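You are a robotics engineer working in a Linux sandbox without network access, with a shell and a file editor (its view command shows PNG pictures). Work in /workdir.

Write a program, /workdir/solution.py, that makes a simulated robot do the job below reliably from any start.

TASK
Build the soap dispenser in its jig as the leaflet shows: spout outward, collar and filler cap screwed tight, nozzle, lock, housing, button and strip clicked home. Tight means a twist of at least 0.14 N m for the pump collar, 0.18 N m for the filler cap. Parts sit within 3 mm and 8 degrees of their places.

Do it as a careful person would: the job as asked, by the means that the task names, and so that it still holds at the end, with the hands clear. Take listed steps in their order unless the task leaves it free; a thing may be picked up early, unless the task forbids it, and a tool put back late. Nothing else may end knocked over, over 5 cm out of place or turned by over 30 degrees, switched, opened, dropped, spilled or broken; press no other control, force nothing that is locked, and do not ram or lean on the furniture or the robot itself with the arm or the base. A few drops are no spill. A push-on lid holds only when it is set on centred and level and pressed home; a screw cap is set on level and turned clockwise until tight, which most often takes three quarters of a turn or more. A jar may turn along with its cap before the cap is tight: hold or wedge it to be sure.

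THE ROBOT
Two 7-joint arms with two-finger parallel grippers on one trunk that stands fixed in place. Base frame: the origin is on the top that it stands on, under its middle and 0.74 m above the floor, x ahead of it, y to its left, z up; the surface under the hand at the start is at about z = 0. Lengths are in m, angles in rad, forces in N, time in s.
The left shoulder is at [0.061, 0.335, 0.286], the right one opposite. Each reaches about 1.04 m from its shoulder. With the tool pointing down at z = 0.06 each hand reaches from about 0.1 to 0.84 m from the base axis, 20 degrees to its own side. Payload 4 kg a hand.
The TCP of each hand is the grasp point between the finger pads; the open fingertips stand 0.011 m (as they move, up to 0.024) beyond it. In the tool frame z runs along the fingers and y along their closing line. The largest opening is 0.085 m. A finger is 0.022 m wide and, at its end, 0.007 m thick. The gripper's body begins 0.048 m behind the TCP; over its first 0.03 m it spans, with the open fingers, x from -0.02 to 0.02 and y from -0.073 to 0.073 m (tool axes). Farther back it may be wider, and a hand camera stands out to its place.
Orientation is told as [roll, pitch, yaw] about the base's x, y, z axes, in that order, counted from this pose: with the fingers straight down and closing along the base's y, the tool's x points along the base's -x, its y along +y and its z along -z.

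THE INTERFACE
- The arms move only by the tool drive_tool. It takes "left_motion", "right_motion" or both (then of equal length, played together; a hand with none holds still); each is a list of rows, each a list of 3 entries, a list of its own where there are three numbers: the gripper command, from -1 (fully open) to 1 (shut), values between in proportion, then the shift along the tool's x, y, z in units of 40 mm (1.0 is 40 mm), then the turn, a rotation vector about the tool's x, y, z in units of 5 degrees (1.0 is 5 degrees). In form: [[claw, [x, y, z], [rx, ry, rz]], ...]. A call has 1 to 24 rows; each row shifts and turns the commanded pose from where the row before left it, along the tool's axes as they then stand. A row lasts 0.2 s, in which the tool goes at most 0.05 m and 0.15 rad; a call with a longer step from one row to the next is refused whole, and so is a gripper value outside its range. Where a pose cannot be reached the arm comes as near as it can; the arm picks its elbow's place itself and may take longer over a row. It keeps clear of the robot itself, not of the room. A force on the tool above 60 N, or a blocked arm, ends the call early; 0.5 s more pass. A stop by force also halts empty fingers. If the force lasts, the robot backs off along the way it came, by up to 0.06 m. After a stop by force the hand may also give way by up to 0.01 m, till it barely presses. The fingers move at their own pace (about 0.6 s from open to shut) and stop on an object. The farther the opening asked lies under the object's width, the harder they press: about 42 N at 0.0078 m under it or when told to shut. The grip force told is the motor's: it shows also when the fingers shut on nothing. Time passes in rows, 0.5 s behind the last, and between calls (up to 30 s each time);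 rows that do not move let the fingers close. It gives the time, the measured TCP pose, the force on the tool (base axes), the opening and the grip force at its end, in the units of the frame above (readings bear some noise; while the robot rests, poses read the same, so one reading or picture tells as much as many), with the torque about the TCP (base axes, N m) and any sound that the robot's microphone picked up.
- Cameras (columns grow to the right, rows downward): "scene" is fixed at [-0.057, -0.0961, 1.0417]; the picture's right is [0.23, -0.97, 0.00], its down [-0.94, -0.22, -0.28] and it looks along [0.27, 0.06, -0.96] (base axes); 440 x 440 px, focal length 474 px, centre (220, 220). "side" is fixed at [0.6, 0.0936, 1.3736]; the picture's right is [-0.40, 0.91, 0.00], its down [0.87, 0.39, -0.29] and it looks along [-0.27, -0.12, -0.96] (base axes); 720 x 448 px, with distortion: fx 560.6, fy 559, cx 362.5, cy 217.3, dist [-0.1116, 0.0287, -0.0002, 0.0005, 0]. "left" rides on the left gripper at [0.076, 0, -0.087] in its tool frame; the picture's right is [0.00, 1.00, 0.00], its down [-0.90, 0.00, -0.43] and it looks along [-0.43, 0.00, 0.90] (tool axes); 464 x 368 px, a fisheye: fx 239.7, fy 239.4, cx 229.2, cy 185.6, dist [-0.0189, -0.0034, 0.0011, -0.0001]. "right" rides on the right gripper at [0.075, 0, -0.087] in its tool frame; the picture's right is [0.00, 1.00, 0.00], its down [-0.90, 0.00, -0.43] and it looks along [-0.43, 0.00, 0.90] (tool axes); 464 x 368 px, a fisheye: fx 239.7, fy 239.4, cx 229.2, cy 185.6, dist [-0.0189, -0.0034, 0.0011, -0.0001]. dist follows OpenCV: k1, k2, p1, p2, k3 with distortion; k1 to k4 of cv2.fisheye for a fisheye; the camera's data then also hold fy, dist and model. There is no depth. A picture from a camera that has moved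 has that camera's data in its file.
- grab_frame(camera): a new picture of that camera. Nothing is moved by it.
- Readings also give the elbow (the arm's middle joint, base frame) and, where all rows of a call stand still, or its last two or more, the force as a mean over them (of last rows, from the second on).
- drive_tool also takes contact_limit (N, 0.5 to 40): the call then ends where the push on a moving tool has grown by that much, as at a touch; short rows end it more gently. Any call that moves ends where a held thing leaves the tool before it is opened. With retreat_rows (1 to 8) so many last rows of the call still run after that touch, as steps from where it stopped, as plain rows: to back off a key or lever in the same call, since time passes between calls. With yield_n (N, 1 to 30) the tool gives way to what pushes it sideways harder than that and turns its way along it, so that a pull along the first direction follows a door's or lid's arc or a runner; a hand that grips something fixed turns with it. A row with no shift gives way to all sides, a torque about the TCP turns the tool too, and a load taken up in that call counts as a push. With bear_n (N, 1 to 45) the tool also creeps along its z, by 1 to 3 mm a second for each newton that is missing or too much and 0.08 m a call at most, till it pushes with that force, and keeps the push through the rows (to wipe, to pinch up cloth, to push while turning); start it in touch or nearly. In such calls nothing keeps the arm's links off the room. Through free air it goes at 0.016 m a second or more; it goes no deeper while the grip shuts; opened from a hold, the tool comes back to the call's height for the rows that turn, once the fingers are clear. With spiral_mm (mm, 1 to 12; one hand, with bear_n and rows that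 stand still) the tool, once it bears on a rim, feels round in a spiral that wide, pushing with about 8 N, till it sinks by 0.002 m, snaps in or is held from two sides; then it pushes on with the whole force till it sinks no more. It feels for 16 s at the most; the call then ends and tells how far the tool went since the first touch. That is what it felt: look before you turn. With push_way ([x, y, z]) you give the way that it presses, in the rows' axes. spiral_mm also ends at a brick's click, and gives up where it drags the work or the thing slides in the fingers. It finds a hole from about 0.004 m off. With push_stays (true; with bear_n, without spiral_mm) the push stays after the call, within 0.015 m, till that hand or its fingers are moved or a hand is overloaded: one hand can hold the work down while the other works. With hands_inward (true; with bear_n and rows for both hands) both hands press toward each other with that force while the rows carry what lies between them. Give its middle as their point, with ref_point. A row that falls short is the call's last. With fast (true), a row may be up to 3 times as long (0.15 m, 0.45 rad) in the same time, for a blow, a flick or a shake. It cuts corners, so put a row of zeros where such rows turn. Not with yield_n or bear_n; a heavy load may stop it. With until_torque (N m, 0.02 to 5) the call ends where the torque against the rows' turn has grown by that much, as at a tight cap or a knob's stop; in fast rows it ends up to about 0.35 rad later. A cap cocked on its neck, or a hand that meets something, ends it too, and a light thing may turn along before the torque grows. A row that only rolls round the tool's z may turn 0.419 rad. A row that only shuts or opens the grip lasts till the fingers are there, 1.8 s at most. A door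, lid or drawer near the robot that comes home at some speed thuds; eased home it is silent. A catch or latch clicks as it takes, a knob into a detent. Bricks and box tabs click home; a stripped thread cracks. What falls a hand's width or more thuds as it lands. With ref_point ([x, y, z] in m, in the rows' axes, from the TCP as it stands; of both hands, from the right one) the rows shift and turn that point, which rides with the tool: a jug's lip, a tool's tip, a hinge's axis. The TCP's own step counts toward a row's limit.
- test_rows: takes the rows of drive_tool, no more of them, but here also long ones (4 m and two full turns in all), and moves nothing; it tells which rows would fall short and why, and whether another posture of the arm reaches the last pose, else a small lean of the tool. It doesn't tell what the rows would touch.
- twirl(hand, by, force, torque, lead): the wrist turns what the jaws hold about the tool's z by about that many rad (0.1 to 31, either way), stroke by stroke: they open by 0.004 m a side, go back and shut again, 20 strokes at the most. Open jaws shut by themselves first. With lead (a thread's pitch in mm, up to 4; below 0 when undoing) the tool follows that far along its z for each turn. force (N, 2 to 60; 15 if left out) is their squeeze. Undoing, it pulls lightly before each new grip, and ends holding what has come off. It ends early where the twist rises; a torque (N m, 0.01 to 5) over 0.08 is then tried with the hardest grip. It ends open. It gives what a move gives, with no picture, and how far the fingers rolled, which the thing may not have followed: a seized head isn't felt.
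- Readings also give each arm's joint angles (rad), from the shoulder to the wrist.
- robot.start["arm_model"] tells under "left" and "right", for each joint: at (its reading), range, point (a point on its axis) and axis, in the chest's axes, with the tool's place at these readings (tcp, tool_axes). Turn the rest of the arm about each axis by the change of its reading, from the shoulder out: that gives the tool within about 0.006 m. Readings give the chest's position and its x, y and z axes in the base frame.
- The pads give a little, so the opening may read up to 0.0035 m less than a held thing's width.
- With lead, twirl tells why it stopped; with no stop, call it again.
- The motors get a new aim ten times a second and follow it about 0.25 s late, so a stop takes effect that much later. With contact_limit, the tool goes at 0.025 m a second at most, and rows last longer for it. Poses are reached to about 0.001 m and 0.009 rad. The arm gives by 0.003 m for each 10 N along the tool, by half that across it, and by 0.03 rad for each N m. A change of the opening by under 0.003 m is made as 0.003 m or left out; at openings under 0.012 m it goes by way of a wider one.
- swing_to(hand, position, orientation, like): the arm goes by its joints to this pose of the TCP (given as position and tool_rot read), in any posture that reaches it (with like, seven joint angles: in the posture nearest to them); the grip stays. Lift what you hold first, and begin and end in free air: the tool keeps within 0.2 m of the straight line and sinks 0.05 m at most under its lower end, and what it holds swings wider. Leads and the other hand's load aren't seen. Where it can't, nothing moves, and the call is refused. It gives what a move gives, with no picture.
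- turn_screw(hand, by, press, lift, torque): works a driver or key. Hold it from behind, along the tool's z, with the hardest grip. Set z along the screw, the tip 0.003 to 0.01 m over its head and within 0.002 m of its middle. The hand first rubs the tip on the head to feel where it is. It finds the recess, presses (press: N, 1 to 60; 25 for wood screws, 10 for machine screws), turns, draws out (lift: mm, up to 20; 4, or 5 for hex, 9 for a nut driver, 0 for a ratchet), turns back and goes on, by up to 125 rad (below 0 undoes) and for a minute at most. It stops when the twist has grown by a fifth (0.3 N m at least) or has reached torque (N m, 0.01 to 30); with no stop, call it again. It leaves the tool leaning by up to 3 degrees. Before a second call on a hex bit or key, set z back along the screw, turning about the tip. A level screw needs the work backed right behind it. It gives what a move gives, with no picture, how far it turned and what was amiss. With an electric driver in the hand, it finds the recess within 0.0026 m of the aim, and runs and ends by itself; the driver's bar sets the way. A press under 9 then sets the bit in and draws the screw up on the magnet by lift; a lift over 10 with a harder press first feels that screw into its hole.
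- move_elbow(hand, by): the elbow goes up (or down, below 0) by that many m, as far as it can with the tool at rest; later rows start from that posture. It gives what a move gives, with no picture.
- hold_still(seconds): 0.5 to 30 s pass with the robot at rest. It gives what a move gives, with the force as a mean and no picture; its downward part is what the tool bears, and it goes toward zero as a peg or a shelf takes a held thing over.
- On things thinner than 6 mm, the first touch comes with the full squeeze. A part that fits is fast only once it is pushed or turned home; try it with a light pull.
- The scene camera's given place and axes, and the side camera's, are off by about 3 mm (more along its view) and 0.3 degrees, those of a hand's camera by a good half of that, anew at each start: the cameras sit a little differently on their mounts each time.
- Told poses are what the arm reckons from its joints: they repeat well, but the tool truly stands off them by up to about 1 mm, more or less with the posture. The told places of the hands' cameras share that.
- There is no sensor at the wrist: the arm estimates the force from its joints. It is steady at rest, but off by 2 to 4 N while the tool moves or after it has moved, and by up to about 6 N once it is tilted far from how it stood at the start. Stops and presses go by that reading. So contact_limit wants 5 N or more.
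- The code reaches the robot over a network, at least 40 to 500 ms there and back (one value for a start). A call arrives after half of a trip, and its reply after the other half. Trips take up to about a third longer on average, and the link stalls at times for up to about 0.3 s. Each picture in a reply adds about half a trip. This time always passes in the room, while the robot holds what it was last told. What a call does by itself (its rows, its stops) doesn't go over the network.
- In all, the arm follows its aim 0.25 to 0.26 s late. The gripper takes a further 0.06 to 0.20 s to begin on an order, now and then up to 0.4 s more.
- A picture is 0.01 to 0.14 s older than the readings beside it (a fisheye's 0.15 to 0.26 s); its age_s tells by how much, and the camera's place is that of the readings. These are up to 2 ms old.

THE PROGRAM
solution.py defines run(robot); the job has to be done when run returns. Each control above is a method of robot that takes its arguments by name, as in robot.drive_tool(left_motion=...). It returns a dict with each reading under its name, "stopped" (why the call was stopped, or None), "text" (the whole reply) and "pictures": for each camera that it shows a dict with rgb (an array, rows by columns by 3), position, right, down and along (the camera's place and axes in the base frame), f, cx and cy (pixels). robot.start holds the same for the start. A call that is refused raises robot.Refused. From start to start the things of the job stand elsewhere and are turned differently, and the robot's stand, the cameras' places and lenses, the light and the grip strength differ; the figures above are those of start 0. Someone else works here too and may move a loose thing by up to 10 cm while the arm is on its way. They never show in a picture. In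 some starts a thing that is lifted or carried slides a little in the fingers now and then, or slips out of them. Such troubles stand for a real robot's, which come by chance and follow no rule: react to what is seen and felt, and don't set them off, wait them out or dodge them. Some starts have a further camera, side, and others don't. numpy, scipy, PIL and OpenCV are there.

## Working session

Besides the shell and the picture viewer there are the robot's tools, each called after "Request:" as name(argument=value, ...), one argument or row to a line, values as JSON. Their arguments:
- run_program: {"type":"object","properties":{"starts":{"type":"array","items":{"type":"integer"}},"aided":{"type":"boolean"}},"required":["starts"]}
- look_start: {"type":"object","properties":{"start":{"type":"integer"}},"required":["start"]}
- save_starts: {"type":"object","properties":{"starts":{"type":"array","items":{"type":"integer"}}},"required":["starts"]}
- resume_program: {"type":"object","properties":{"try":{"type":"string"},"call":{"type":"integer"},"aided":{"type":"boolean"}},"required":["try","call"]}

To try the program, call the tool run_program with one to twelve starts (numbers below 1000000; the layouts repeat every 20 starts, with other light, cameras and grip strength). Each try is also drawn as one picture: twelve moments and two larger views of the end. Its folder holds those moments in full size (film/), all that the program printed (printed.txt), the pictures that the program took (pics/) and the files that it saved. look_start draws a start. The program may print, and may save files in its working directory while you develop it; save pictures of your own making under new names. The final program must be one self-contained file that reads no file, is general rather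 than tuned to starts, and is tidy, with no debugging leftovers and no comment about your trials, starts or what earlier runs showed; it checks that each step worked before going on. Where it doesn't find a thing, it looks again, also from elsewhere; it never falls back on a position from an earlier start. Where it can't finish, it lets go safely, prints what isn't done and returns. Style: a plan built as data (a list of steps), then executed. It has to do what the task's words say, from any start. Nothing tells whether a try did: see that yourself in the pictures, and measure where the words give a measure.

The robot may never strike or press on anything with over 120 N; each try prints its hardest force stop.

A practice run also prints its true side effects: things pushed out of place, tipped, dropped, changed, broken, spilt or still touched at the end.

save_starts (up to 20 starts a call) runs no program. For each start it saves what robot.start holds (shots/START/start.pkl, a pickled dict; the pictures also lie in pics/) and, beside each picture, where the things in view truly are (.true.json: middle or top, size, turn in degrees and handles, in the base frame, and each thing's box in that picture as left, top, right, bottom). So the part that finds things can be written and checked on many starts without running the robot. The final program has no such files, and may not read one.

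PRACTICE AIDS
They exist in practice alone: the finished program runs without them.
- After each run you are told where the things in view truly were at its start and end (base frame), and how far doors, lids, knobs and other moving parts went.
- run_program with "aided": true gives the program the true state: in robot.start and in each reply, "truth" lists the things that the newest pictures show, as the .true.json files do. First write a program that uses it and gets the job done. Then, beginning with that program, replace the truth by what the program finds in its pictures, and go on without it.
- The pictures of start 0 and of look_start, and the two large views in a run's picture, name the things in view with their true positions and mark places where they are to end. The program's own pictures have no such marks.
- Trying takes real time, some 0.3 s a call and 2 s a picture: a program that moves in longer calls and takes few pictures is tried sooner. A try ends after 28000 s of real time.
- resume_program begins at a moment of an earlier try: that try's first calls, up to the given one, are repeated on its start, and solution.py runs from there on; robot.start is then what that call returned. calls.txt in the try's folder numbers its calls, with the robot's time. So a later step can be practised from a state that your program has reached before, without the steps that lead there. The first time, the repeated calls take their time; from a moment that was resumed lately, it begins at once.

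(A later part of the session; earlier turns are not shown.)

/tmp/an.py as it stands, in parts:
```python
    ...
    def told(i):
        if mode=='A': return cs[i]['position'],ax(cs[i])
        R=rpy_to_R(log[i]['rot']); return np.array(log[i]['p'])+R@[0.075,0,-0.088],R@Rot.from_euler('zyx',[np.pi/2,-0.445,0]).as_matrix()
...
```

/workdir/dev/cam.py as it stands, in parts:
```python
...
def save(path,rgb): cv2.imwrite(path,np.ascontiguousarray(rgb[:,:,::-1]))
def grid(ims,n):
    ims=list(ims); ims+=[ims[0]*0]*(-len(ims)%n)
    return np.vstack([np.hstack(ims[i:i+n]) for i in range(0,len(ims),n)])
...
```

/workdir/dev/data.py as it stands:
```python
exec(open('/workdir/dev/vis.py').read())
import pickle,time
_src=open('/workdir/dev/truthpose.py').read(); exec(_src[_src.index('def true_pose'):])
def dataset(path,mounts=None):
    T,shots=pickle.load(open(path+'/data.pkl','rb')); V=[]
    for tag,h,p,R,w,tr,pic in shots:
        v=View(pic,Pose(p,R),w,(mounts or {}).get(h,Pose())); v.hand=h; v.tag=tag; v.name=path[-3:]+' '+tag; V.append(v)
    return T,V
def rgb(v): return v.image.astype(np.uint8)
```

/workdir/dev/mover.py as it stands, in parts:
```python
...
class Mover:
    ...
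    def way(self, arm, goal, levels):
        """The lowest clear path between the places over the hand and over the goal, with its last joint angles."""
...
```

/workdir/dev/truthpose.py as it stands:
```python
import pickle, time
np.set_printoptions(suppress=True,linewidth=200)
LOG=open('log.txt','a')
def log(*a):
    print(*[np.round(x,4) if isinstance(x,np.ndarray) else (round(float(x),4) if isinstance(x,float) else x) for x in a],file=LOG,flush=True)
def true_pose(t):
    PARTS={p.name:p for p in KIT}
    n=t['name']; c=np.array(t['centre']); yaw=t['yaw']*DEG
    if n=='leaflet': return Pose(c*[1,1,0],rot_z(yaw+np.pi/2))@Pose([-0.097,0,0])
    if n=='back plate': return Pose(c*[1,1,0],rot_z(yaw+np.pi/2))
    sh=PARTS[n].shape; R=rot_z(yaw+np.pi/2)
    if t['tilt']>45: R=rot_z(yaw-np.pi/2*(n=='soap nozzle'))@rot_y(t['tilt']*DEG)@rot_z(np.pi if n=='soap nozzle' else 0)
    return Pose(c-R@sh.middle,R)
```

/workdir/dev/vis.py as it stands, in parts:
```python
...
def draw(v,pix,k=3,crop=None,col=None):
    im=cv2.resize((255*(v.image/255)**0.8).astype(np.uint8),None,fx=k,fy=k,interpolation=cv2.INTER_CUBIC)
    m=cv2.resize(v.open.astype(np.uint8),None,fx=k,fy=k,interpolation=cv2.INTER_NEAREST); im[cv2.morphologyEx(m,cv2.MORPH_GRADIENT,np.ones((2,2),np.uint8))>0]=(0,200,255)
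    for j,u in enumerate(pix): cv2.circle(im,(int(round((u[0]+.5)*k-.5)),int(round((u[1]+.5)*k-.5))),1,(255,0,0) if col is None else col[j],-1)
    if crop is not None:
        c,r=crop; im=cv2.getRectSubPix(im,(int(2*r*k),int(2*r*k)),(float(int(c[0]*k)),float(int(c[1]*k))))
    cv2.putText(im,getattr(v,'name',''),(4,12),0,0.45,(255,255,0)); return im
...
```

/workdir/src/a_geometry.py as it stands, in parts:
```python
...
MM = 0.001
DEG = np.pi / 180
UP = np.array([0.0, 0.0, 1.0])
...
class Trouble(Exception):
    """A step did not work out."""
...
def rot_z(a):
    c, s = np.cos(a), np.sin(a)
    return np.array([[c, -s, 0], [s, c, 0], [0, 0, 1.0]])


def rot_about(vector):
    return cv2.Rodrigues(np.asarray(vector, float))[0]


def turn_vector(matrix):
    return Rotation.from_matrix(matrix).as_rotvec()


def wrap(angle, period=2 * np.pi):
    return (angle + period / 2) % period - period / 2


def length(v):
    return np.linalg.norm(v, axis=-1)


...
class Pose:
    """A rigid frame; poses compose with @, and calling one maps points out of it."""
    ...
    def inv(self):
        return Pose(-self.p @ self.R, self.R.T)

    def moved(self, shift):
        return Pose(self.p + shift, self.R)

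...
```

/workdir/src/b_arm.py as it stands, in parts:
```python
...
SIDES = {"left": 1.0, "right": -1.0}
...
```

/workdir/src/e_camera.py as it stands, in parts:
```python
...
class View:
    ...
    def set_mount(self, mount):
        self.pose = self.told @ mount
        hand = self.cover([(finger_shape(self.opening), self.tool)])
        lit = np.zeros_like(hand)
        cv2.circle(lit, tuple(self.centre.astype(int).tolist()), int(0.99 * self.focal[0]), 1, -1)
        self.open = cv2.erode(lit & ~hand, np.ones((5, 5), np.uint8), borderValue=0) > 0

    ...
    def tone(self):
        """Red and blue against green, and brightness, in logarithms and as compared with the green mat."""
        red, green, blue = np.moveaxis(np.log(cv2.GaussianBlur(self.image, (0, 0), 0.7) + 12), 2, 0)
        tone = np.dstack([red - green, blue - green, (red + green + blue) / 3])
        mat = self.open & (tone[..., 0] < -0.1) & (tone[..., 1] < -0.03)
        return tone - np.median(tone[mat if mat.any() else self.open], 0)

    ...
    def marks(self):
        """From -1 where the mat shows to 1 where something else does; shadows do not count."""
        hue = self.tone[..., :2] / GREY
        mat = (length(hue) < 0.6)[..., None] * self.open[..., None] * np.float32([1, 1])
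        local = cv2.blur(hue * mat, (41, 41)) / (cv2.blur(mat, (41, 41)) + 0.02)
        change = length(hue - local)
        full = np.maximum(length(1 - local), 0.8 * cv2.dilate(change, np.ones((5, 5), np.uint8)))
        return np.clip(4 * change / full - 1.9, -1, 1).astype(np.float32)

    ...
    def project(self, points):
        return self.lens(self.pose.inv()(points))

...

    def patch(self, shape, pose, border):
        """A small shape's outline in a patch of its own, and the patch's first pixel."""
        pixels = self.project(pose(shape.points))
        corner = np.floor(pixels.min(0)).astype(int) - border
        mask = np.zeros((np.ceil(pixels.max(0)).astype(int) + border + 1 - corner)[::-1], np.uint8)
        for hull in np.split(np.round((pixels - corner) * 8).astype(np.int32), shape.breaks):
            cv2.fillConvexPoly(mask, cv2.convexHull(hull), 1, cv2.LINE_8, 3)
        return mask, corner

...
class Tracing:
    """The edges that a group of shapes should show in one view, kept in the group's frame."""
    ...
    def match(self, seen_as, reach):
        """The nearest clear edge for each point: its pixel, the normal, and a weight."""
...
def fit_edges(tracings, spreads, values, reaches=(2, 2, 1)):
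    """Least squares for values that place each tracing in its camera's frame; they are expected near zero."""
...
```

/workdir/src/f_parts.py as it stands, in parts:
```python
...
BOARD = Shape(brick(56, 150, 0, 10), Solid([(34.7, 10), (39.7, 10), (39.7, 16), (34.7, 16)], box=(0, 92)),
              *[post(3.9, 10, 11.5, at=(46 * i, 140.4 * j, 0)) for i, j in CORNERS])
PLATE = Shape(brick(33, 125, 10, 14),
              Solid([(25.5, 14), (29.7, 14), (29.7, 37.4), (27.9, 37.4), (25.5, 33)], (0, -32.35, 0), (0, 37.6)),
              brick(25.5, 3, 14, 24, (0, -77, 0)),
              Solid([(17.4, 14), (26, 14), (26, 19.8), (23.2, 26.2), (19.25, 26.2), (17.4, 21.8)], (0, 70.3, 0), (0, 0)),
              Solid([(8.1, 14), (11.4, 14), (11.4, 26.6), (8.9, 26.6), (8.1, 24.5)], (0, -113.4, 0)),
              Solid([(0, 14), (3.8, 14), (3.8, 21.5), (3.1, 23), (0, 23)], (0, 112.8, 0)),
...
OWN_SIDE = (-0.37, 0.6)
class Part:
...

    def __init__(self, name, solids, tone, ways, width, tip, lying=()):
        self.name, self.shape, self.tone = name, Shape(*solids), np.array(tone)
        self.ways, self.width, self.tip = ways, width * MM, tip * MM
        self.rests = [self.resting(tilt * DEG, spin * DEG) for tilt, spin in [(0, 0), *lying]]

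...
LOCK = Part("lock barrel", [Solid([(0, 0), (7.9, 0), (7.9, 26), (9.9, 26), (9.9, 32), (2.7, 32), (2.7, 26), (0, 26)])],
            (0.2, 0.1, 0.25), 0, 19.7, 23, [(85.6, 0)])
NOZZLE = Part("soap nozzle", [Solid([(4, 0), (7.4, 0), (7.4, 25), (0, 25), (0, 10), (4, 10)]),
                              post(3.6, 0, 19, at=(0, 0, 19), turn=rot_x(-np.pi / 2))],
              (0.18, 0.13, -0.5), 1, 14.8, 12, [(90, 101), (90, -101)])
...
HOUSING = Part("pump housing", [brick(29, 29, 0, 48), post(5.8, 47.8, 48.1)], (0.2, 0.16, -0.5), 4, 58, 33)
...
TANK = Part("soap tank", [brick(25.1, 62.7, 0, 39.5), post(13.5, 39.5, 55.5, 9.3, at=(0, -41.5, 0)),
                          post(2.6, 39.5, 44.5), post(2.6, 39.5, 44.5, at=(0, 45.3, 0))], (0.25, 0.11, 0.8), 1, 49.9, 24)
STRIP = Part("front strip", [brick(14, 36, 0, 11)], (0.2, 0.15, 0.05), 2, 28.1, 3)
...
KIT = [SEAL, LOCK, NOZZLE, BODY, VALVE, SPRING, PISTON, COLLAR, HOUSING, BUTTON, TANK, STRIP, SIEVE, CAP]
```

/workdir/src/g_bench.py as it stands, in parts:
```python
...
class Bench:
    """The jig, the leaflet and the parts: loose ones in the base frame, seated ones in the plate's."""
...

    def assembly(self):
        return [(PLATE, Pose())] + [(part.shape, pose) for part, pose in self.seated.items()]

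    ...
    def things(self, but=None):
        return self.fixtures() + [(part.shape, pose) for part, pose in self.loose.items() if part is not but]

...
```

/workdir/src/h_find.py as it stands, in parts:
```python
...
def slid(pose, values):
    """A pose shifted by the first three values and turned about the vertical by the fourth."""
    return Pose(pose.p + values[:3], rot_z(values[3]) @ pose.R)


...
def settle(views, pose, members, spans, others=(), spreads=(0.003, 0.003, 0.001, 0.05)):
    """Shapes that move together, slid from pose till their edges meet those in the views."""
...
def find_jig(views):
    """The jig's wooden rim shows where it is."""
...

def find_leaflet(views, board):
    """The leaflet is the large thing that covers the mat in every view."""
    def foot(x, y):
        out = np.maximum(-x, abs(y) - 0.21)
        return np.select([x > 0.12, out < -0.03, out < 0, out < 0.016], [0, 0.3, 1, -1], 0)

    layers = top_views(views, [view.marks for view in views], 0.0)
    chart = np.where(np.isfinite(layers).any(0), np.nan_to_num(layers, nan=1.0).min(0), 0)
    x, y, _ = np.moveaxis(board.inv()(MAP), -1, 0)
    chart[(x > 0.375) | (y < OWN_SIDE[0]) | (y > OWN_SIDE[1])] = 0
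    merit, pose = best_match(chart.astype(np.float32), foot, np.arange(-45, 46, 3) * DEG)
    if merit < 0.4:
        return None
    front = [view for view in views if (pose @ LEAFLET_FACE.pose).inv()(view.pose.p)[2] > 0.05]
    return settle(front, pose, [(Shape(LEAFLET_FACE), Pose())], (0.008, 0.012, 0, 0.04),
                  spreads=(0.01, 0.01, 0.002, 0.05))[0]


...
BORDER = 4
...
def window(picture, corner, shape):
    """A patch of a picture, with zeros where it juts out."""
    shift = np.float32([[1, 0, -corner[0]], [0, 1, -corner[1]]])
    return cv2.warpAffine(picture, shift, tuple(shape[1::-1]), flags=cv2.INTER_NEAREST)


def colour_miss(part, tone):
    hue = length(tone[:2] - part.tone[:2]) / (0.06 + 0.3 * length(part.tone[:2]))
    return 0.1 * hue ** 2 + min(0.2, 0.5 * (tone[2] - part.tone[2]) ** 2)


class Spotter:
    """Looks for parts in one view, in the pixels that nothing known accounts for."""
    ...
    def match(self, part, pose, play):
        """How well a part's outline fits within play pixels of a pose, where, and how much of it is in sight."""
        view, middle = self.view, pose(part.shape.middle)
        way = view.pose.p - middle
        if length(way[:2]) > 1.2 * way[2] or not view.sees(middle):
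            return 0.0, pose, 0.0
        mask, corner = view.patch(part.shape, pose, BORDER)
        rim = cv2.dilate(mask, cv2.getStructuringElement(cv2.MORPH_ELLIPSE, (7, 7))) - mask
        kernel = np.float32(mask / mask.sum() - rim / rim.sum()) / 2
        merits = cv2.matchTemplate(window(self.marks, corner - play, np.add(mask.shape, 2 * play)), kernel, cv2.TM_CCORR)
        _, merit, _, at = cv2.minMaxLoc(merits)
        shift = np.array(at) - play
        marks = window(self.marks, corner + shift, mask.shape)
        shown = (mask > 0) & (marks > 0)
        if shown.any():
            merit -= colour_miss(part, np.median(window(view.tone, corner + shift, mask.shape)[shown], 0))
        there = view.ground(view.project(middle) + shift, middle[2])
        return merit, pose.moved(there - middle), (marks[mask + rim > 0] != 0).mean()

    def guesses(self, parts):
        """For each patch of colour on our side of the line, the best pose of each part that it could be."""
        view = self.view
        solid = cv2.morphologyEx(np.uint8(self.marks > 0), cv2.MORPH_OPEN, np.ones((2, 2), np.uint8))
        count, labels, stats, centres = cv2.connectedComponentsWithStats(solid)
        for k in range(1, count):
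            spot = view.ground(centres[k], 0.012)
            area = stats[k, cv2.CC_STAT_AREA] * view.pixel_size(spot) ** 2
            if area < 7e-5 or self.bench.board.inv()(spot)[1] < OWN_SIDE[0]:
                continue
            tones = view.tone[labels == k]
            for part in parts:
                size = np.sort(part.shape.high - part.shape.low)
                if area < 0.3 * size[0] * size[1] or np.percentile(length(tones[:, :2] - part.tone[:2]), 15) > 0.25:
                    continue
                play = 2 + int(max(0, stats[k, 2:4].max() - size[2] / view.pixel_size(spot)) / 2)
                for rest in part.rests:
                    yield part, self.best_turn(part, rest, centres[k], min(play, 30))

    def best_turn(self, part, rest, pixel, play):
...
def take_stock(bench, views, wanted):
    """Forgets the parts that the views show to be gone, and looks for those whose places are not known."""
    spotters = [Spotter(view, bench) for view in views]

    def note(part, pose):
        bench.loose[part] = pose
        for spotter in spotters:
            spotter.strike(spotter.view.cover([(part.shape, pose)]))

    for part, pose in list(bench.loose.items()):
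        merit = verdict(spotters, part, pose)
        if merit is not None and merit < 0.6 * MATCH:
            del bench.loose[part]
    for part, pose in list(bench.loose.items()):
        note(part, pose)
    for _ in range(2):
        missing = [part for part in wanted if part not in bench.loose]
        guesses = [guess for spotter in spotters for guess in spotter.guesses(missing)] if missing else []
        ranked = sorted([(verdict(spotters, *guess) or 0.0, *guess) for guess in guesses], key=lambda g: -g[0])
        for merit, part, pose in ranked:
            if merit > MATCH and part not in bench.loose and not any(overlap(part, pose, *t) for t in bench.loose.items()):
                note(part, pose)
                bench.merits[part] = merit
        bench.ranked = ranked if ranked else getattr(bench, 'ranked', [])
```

View /workdir/pics/t.png

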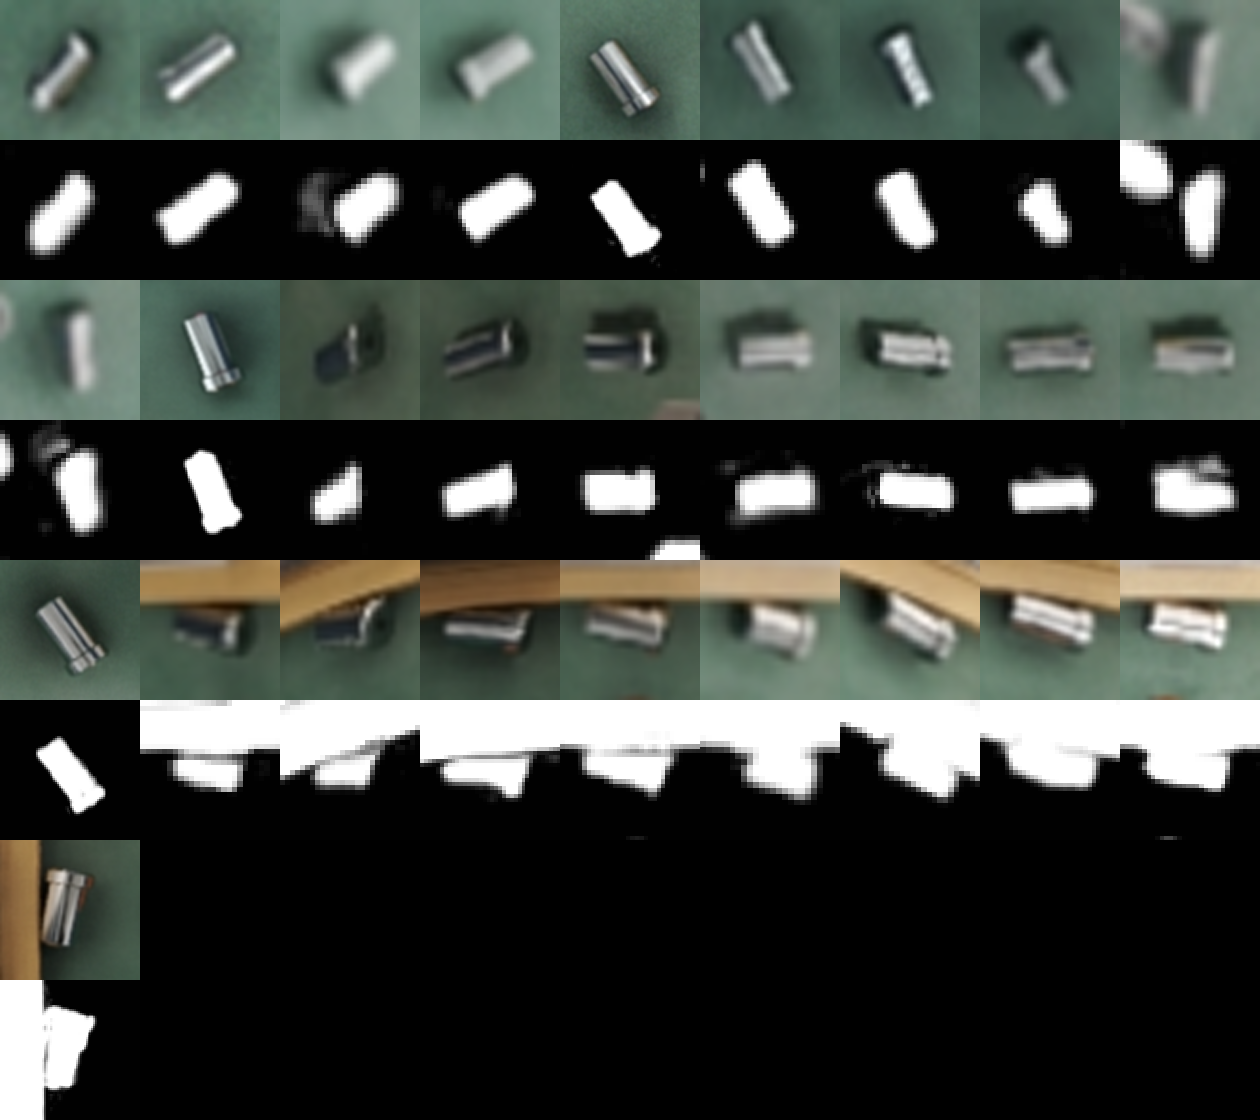

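```bash
cd /workdir && python3 - <<'E'
s=open('src/h_find.py').read()
s=s.replace('''def find_leaflet(''','''def calibrate(views, board):
    """The camera's mount and the poses of board and plate, from views of the jig all round one wrist roll."""
    def twist(values):
        return Pose(values[:3], rot_about(values[3:6]))

    seen = [settle([view], board, [(BOARD, Pose())], (0.009, 0.009, 0.005, 0), spreads=(0.003, 0.003, 0.003, 0.02))[0]
            for view in views]
    board = plate = Pose(np.mean([pose.p for pose in seen], 0) * [1, 1, 0], seen[0].R)
    mount = Pose(np.mean([(board.p - pose.p) @ view.told.R for pose, view in zip(seen, views)], 0))
    spreads = [0.003] * 3 + [0.005] * 3 + [0.003, 0.003, 0.0002, 0.003, 0.003, 0.01] + [0.002, 0.002, 1e-5, 0.01]
    for _ in range(3):
        pairs = []
        for view in views:
            view.set_mount(mount)
            pairs += [(Tracing(view, board, [(BOARD, Pose())], [(PLATE, plate)]),
                       lambda v, eye=view.pose: (eye @ twist(v)).inv() @ board @ twist(v[6:])),
                      (Tracing(view, plate, [(PLATE, Pose())], [(BOARD, board)]),
                       lambda v, eye=view.pose: (eye @ twist(v)).inv() @ slid(plate @ twist(v[6:]), v[12:]))]
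        fit = fit_edges(pairs, spreads, np.zeros(16), (3, 2, 1))
        mount, jig = mount @ twist(fit.values), twist(fit.values[6:])
        board, plate = board @ jig, slid(plate @ jig, fit.values[12:])
        board, plate = (Pose(pose.p * [1, 1, 0], rot_z(pose.yaw)) for pose in (board, plate))
    if fit.support < 0.3:
        raise Trouble("the jig does not look as it should")
    log('calib', mount.p/MM, turn_vector(mount.R)*1000, 'sup', fit.support, 'tilt', fit.values[8:11]*1000, board.p, (plate.p-board.p)/MM, board.yaw/DEG, plate.yaw/DEG)
    return mount, board, plate


def find_leaflet(''')
s=s.replace('''def colour_miss(part, tone):
    hue = length(tone[:2] - part.tone[:2]) / (0.06 + 0.3 * length(part.tone[:2]))
    return 0.1 * hue ** 2 + min(0.2, 0.5 * (tone[2] - part.tone[2]) ** 2)
''','''def colour_miss(part, tones):
    """How far the better half of some pixels lies from a part's colour."""
    hue = np.percentile(length(tones[:, :2] - part.tone[:2]), 40) / (0.07 + 0.3 * length(part.tone[:2]))
    return 0.1 * hue ** 2 + min(0.2, (0.15 if part.mirrors else 0.5) * (np.median(tones[:, 2]) - part.tone[2]) ** 2)
''')
s=s.replace("np.median(window(view.tone, corner + shift, mask.shape)[shown], 0))","window(view.tone, corner + shift, mask.shape)[shown])")
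s=s.replace("mask, corner = view.patch(part.shape, pose, BORDER)","mask, corner = view.patch(part.showing, part.shape.breaks, pose, BORDER)")
s=s.replace('''            if area < 7e-5 or self.bench.board.inv()(spot)[1] < OWN_SIDE[0]:
                continue''','''            way = view.pose.p - spot
            if area < 7e-5 or length(way[:2]) > slant * way[2] or not self.bench.owns(spot):
                continue''')
s=s.replace("def guesses(self, parts):","def guesses(self, parts, slant):")
s=s.replace("    for _ in range(2):\n        missing","    for slant in (0.6, 1.2):\n        missing").replace("spotter.guesses(missing)","spotter.guesses(missing, slant)")
s=s.replace("for guess in guesses], key","for guess in guesses\n                         if bench.owns(guess[1].p)], key")
s=s.replace("np.percentile(length(tones[:, :2] - part.tone[:2]), 15) > 0.25","np.percentile(length(tones[:, :2] - part.tone[:2]), 10) > 0.1 + 0.3 * length(part.tone[:2])")
s+='''

def close_fit(view, bench, part):
    """A loose part's exact pose from a close view; its other rests and its other end are tried too."""
    rough = bench.loose[part]
    others = bench.things(but=part)
    spotter = Spotter(view, bench)
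    pixel = view.project(rough(part.shape.middle))
    trials = []
    for rest in part.rests:
        pose = spotter.best_turn(part, rest, pixel, 6)
        middle = pose(part.shape.middle)
        ends = (0.0,) if rest is part.rests[0] and part.ways != 1 else (0.0, np.pi)
        trials += [Pose(middle, rot_z(turn)) @ pose.moved(-middle) for turn in ends]
    found = []
    for pose in trials:
        free = part.ways or pose.R[2, 2] < 0.9
        middle = Pose(pose(part.shape.middle))
        there, fit = settle([view], middle, [(part.shape, middle.inv() @ pose)], (0.002, 0.002, 0, 0.08 * bool(free)), others,
                            (0.003, 0.003, 0.0005, 0.1 if free else 1e-6))
        pose = there @ middle.inv() @ pose
        merit, _, shown = spotter.match(part, pose, 1)
        found.append((fit.support + merit / max(shown, 0.6), fit.support, pose.moved(-UP * (there.p - middle.p))))
    bench.found = found
    return max(found, key=lambda trial: trial[0])[::-1][:2]
'''
open('src/h_find.py','w').write(s)
s=open('src/e_camera.py').read()
s=s.replace('''    def patch(self, shape, pose, border):
        """A small shape's outline in a patch of its own, and the patch's first pixel."""
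        pixels = self.project(pose(shape.points))''','''    def patch(self, points, breaks, pose, border):
        """The outline of some convex clusters of points in a patch of its own, and the patch's first pixel."""
        pixels = self.project(pose(points))''').replace("shape.breaks):","breaks):")
s=s.replace("return np.clip(4 * change / full - 1.9, -1, 1).astype(np.float32)","marks = np.clip(4 * change / full - 1.9, -1, 1).astype(np.float32)\n        return cv2.morphologyEx(marks, cv2.MORPH_CLOSE, np.ones((3, 3), np.uint8))")
open('src/e_camera.py','w').write(s)
s=open('src/f_parts.py').read()
s=s.replace("lying=()):","lying=(), mirrors=False):").replace("        self.rests =","        self.mirrors = mirrors\n        self.showing = self.shape.points * ([0.8, 0.8, 1] if mirrors else 1)\n        self.rests =")
s=s.replace("[(85.6, 0)])","[(85.6, 0)], mirrors=True)")
open('src/f_parts.py','w').write(s)
s=open('src/g_bench.py').read()
s=s.replace("    def assembly(self):",'''    def owns(self, point):
        """Whether a place lies on this workplace, and not on the neighbour's."""
        x, y, _ = self.board.inv()(point)
        return x < 0.375 and OWN_SIDE[0] < y < OWN_SIDE[1]

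    def assembly(self):''')
open('src/g_bench.py','w').write(s)
s=open('dev/truthpose.py').read()
s=s.replace("R=rot_z(yaw-np.pi/2*(n=='soap nozzle'))@rot_y","R=rot_z(yaw-(np.pi/2 if n=='soap nozzle' else np.pi))@rot_y")
open('dev/truthpose.py','w').write(s)
E
echo "def log(*a): print(*[np.round(x,3) if isinstance(x,(np.ndarray,float)) else x for x in a])" >> dev/data.py
cat > /tmp/s.py <<'E'
exec(open('/workdir/dev/data.py').read())
ims=[]
def err(p,P,T):
    c=np.array(T[p.name]['centre']); e=(P(p.shape.middle)-c)[:2]/MM; Q=true_pose(T[p.name])
    ang=np.arccos(np.clip(P.R[:,2]@Q.R[:,2],-1,1))/DEG if T[p.name]['tilt']>45 else (wrap(P.yaw-Q.yaw,2*np.pi/p.ways)/DEG if p.ways else 0)
    return e,ang
for path in sys.argv[1:]:
    T,V=dataset(path); S=[v for v in V if v.tag=='survey']; b=Bench(); b.merits={}
    b.board=b.plate=find_jig(S); J=true_pose(T['back plate']); L=true_pose(T['leaflet']); print('==',path[-3:],J.p); t0=time.time()
    for h in SIDES:
        m,b.board,b.plate=calibrate([v for v in V if v.tag=='roll' and v.hand==h],b.board)
        for v in V:
            if v.hand==h: v.set_mount(m)
    t1=time.time(); b.leaflet=find_leaflet(S,b.board); t2=time.time()
    take_stock(b,S,KIT); print('  leaf',(b.leaflet.p-L.p)/MM,'%.1f'%((b.leaflet.yaw-L.yaw)/DEG),'times %.1f %.1f %.1f'%(t1-t0,t2-t1,time.time()-t2))
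    out=[]; out2=[]
    for p in KIT:
        if p not in b.loose: out.append(p.name.split()[1]+' MISSING'); continue
        e,ang=err(p,b.loose[p],T); c=np.array(T[p.name]['centre'])
        rival=max([m for m,q,R in b.ranked if (q is p)!=(length((R(q.shape.middle)-c)[:2])<0.012)],default=0)
        out.append('%s %.2f/%.2f e%.0f a%.0f'%(p.name.split()[1],b.merits[p],max(rival,0),length(e),ang))
        for v in V:
            if v.tag==p.name:
                P,sup=close_fit(v,b,p); e,ang=err(p,P,T); f=sorted([x[0] for x in b.found])[::-1]
                out2.append('%s %.2f %s e%.1f,%.1f a%.1f'%(p.name.split()[1],sup,'/'.join('%.2f'%x for x in f[:2]),*e,ang))
                if p in (LOCK,NOZZLE,TANK,HOUSING,STRIP):
                    t=Tracing(v,P,[(p.shape,Pose())]); px=v.project(P(t.points)); r=max(np.ptp(px,axis=0).max()*0.65,12)
                    ims.append(cv2.resize(draw(v,px,130/r,((px.max(0)+px.min(0))/2,r)),(260,260)))
    print('  '+'; '.join(out)); print('  >'+'; '.join(out2))
save('/workdir/pics/t.png',grid(ims[:20],5))
E
python3 /tmp/s.py runs/018_start1*
```

```text
== 102 [ 0.37 -0.02  0.  ]
calib [1.9  0.84 3.14] [ 1.91 -9.99  9.12] sup 0.597 tilt [-0.01  0.28 -2.27] [ 0.37 -0.02 -0.  ] [-0.03 -0.16  0.  ] -0.566 -0.516
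calib [-1.65  0.36 -2.39] [  3.3   16.34 -28.98] sup 0.677 tilt [-0.04 -2.75  0.34] [ 0.37 -0.02 -0.  ] [-0.03 -0.53  0.  ] 1.813 1.778
  leaf [ 2.66 -0.21 -0.36] 1.9 times 2.3 0.5 4.4
  seal 0.62/0.00 e2 a0; barrel 0.69/0.71 e5 a0; nozzle 0.64/0.48 e2 a2; body 0.79/0.65 e2 a-1; valve 0.73/0.00 e1 a0; spring 0.73/0.71 e2 a0; piston 0.55/0.00 e3 a0; collar 0.73/0.64 e2 a0; housing 0.67/0.37 e4 a0; button 0.79/0.65 e2 a0; tank 0.79/0.11 e1 a1; strip 0.75/0.44 e2 a5; sieve 0.52/0.00 e2 a0; cap 0.63/0.43 e5 a0
  >seal 0.82 1.35 e3.9,1.5 a0.0; barrel 0.55 1.38/1.21 e2.4,1.8 a2.3; nozzle 0.51 1.31/0.98 e0.4,0.3 a0.5; body 0.69 1.36 e2.9,1.1 a1.6; valve 0.48 1.15 e0.7,-1.0 a0.0; spring 0.75 1.20 e-0.0,-1.0 a0.0; piston 0.71 1.42 e4.0,1.4 a0.0; housing 0.52 1.28 e0.7,-0.1 a-0.2; button 0.45 1.14 e-0.0,0.2 a0.0; tank 0.79 1.36/1.12 e3.3,0.9 a2.5; strip 0.95 1.78 e4.2,2.7 a2.0; sieve 0.73 1.29 e2.6,0.6 a0.0; cap 0.96 1.46 e3.8,0.5 a0.0
== 105 [0.27 0.03 0.  ]
calib [0.37 0.21 1.72] [ 0.07 -1.57  3.17] sup 0.598 tilt [ 0.04 -0.82 -1.6 ] [0.27 0.03 0.  ] [-0.08 -0.11  0.  ] -0.202 -0.22
calib [ 0.7  -0.41  1.16] [-2.56  1.74  0.19] sup 0.685 tilt [-0.01 -2.23 -1.62] [ 0.27  0.03 -0.  ] [-0.03 -0.33  0.  ] 0.029 0.032
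  leaf [2.95 8.82 6.25] 0.5 times 2.2 0.5 2.6
  seal 0.72/0.00 e0 a0; barrel 0.71/0.72 e2 a4; nozzle 0.62/0.52 e2 a7; body 0.77/0.60 e2 a0; valve 0.72/0.00 e1 a0; spring 0.78/0.72 e1 a0; piston 0.68/0.00 e3 a0; collar 0.79/0.61 e1 a0; housing 0.74/0.39 e2 a1; button 0.79/0.61 e1 a0; tank 0.80/0.18 e3 a-1; strip 0.84/0.33 e1 a-2; sieve 0.73/0.00 e3 a0; cap 0.67/0.36 e1 a0
  >seal 0.75 1.19 e0.9,-1.3 a0.0; barrel 0.51 1.23/1.16 e0.9,3.5 a0.7; nozzle 0.51 1.33/1.01 e0.7,0.1 a0.6; body 0.55 1.10 e1.0,0.8 a-0.4; valve 0.52 1.23 e0.1,-1.9 a0.0; spring 0.78 1.27 e0.5,0.6 a0.0; piston 0.45 0.97 e1.6,-1.8 a0.0; button 0.45 1.07 e0.1,-0.3 a0.0; tank 0.77 1.37/1.14 e0.0,0.7 a-0.0; strip 0.90 1.63 e-0.7,-0.5 a0.4; cap 0.95 1.43 e-0.1,0.1 a0.0
== 110 [0.42 0.03 0.  ]
calib [-2.12  0.65 -3.09] [2.   3.69 7.2 ] sup 0.694 tilt [-0.01 -2.01  0.64] [ 0.41  0.03 -0.  ] [ 0.05 -0.22  0.  ] -0.305 -0.317
calib [ 1.02 -0.35 -1.4 ] [-1.57 -1.74  7.37] sup 0.711 tilt [0.03 1.34 3.06] [0.41 0.03 0.  ] [-0.01 -0.17  0.  ] -0.366 -0.378
  leaf [ 0.59  3.66 -0.45] 0.1 times 2.5 0.5 4.0
  seal 0.77/0.00 e3 a0; barrel 0.64/0.00 e1 a0; nozzle 0.61/0.00 e3 a6; body 0.84/0.00 e3 a1; valve 0.73/0.00 e1 a0; spring 0.80/0.00 e2 a0; piston 0.79/0.00 e1 a0; collar 0.84/0.00 e2 a0; housing 0.74/0.00 e3 a1; button 0.87/0.00 e1 a0; tank 0.76/0.00 e3 a3; strip 0.84/0.00 e1 a-2; sieve MISSING; cap 0.73/0.00 e2 a0
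  >seal 0.81 1.33 e-0.2,1.2 a0.0; barrel 0.52 1.11/1.11 e1.8,-0.6 a1.3; nozzle 0.58 1.38/1.07 e-0.0,-0.2 a0.6; body 0.69 1.47 e-0.7,-0.6 a-0.8; valve 0.74 1.52 e-1.4,0.3 a0.0; spring 0.83 1.42 e-0.1,-1.3 a0.0; piston 0.42 1.14 e-0.1,-1.3 a0.0; collar 0.89 1.53 e-0.6,-0.6 a0.0; housing 0.67 1.57 e-1.0,-1.4 a-0.4; button 0.51 1.27 e-2.1,-1.0 a0.0; tank 0.80 1.39/1.14 e-0.8,0.8 a-0.2; strip 0.94 1.68 e1.3,0.6 a-0.1; cap 0.95 1.46 e-0.1,0.8 a0.0
== 113 [0.42 0.08 0.  ]
calib [1.01 1.4  1.19] [ 0.59 -0.88 14.03] sup 0.674 tilt [0.07 3.56 2.22] [0.42 0.08 0.  ] [-0.17 -0.12  0.  ] -0.942 -0.934
calib [ 1.89  0.59 -3.88] [-3.34 -0.61  7.21] sup 0.69 tilt [-0.04  0.34  4.03] [ 0.42  0.08 -0.  ] [-0.1  -0.29  0.  ] -0.6 -0.619
  leaf [ 1.96 -5.49  2.05] -0.3 times 2.3 0.6 4.3
  seal 0.75/0.00 e3 a0; barrel 0.73/0.73 e1 a0; nozzle 0.65/0.50 e4 a6; body 0.82/0.70 e1 a1; valve 0.75/0.00 e2 a0; spring 0.77/0.73 e1 a0; piston 0.77/0.00 e1 a0; collar 0.81/0.61 e2 a0; housing 0.79/0.44 e2 a-1; button 0.86/0.70 e2 a0; tank 0.79/0.23 e2 a0; strip 0.83/0.32 e1 a0; sieve 0.63/0.00 e0 a0; cap 0.76/0.27 e2 a0
  >seal 0.82 1.26 e-0.4,-1.3 a0.0; barrel 0.54 1.08/0.88 e-0.4,-0.8 a0.4; nozzle 0.45 1.23/0.92 e1.0,-0.2 a0.5; body 0.63 1.39 e0.9,0.7 a-0.6; valve 0.72 1.40 e1.9,0.2 a0.0; spring 0.81 1.53 e-0.0,-1.7 a0.0; piston 0.62 1.31 e0.7,0.5 a0.0; collar 0.88 1.53 e1.1,1.6 a0.0; housing 0.56 1.34 e0.0,1.4 a-0.8; tank 0.75 1.30/1.05 e-0.6,-1.7 a-1.1; strip 0.91 1.69 e-0.5,-0.9 a-1.0; sieve 0.69 1.21 e-0.0,0.3 a0.0; cap 0.93 1.46 e-1.4,-2.9 a0.0
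```

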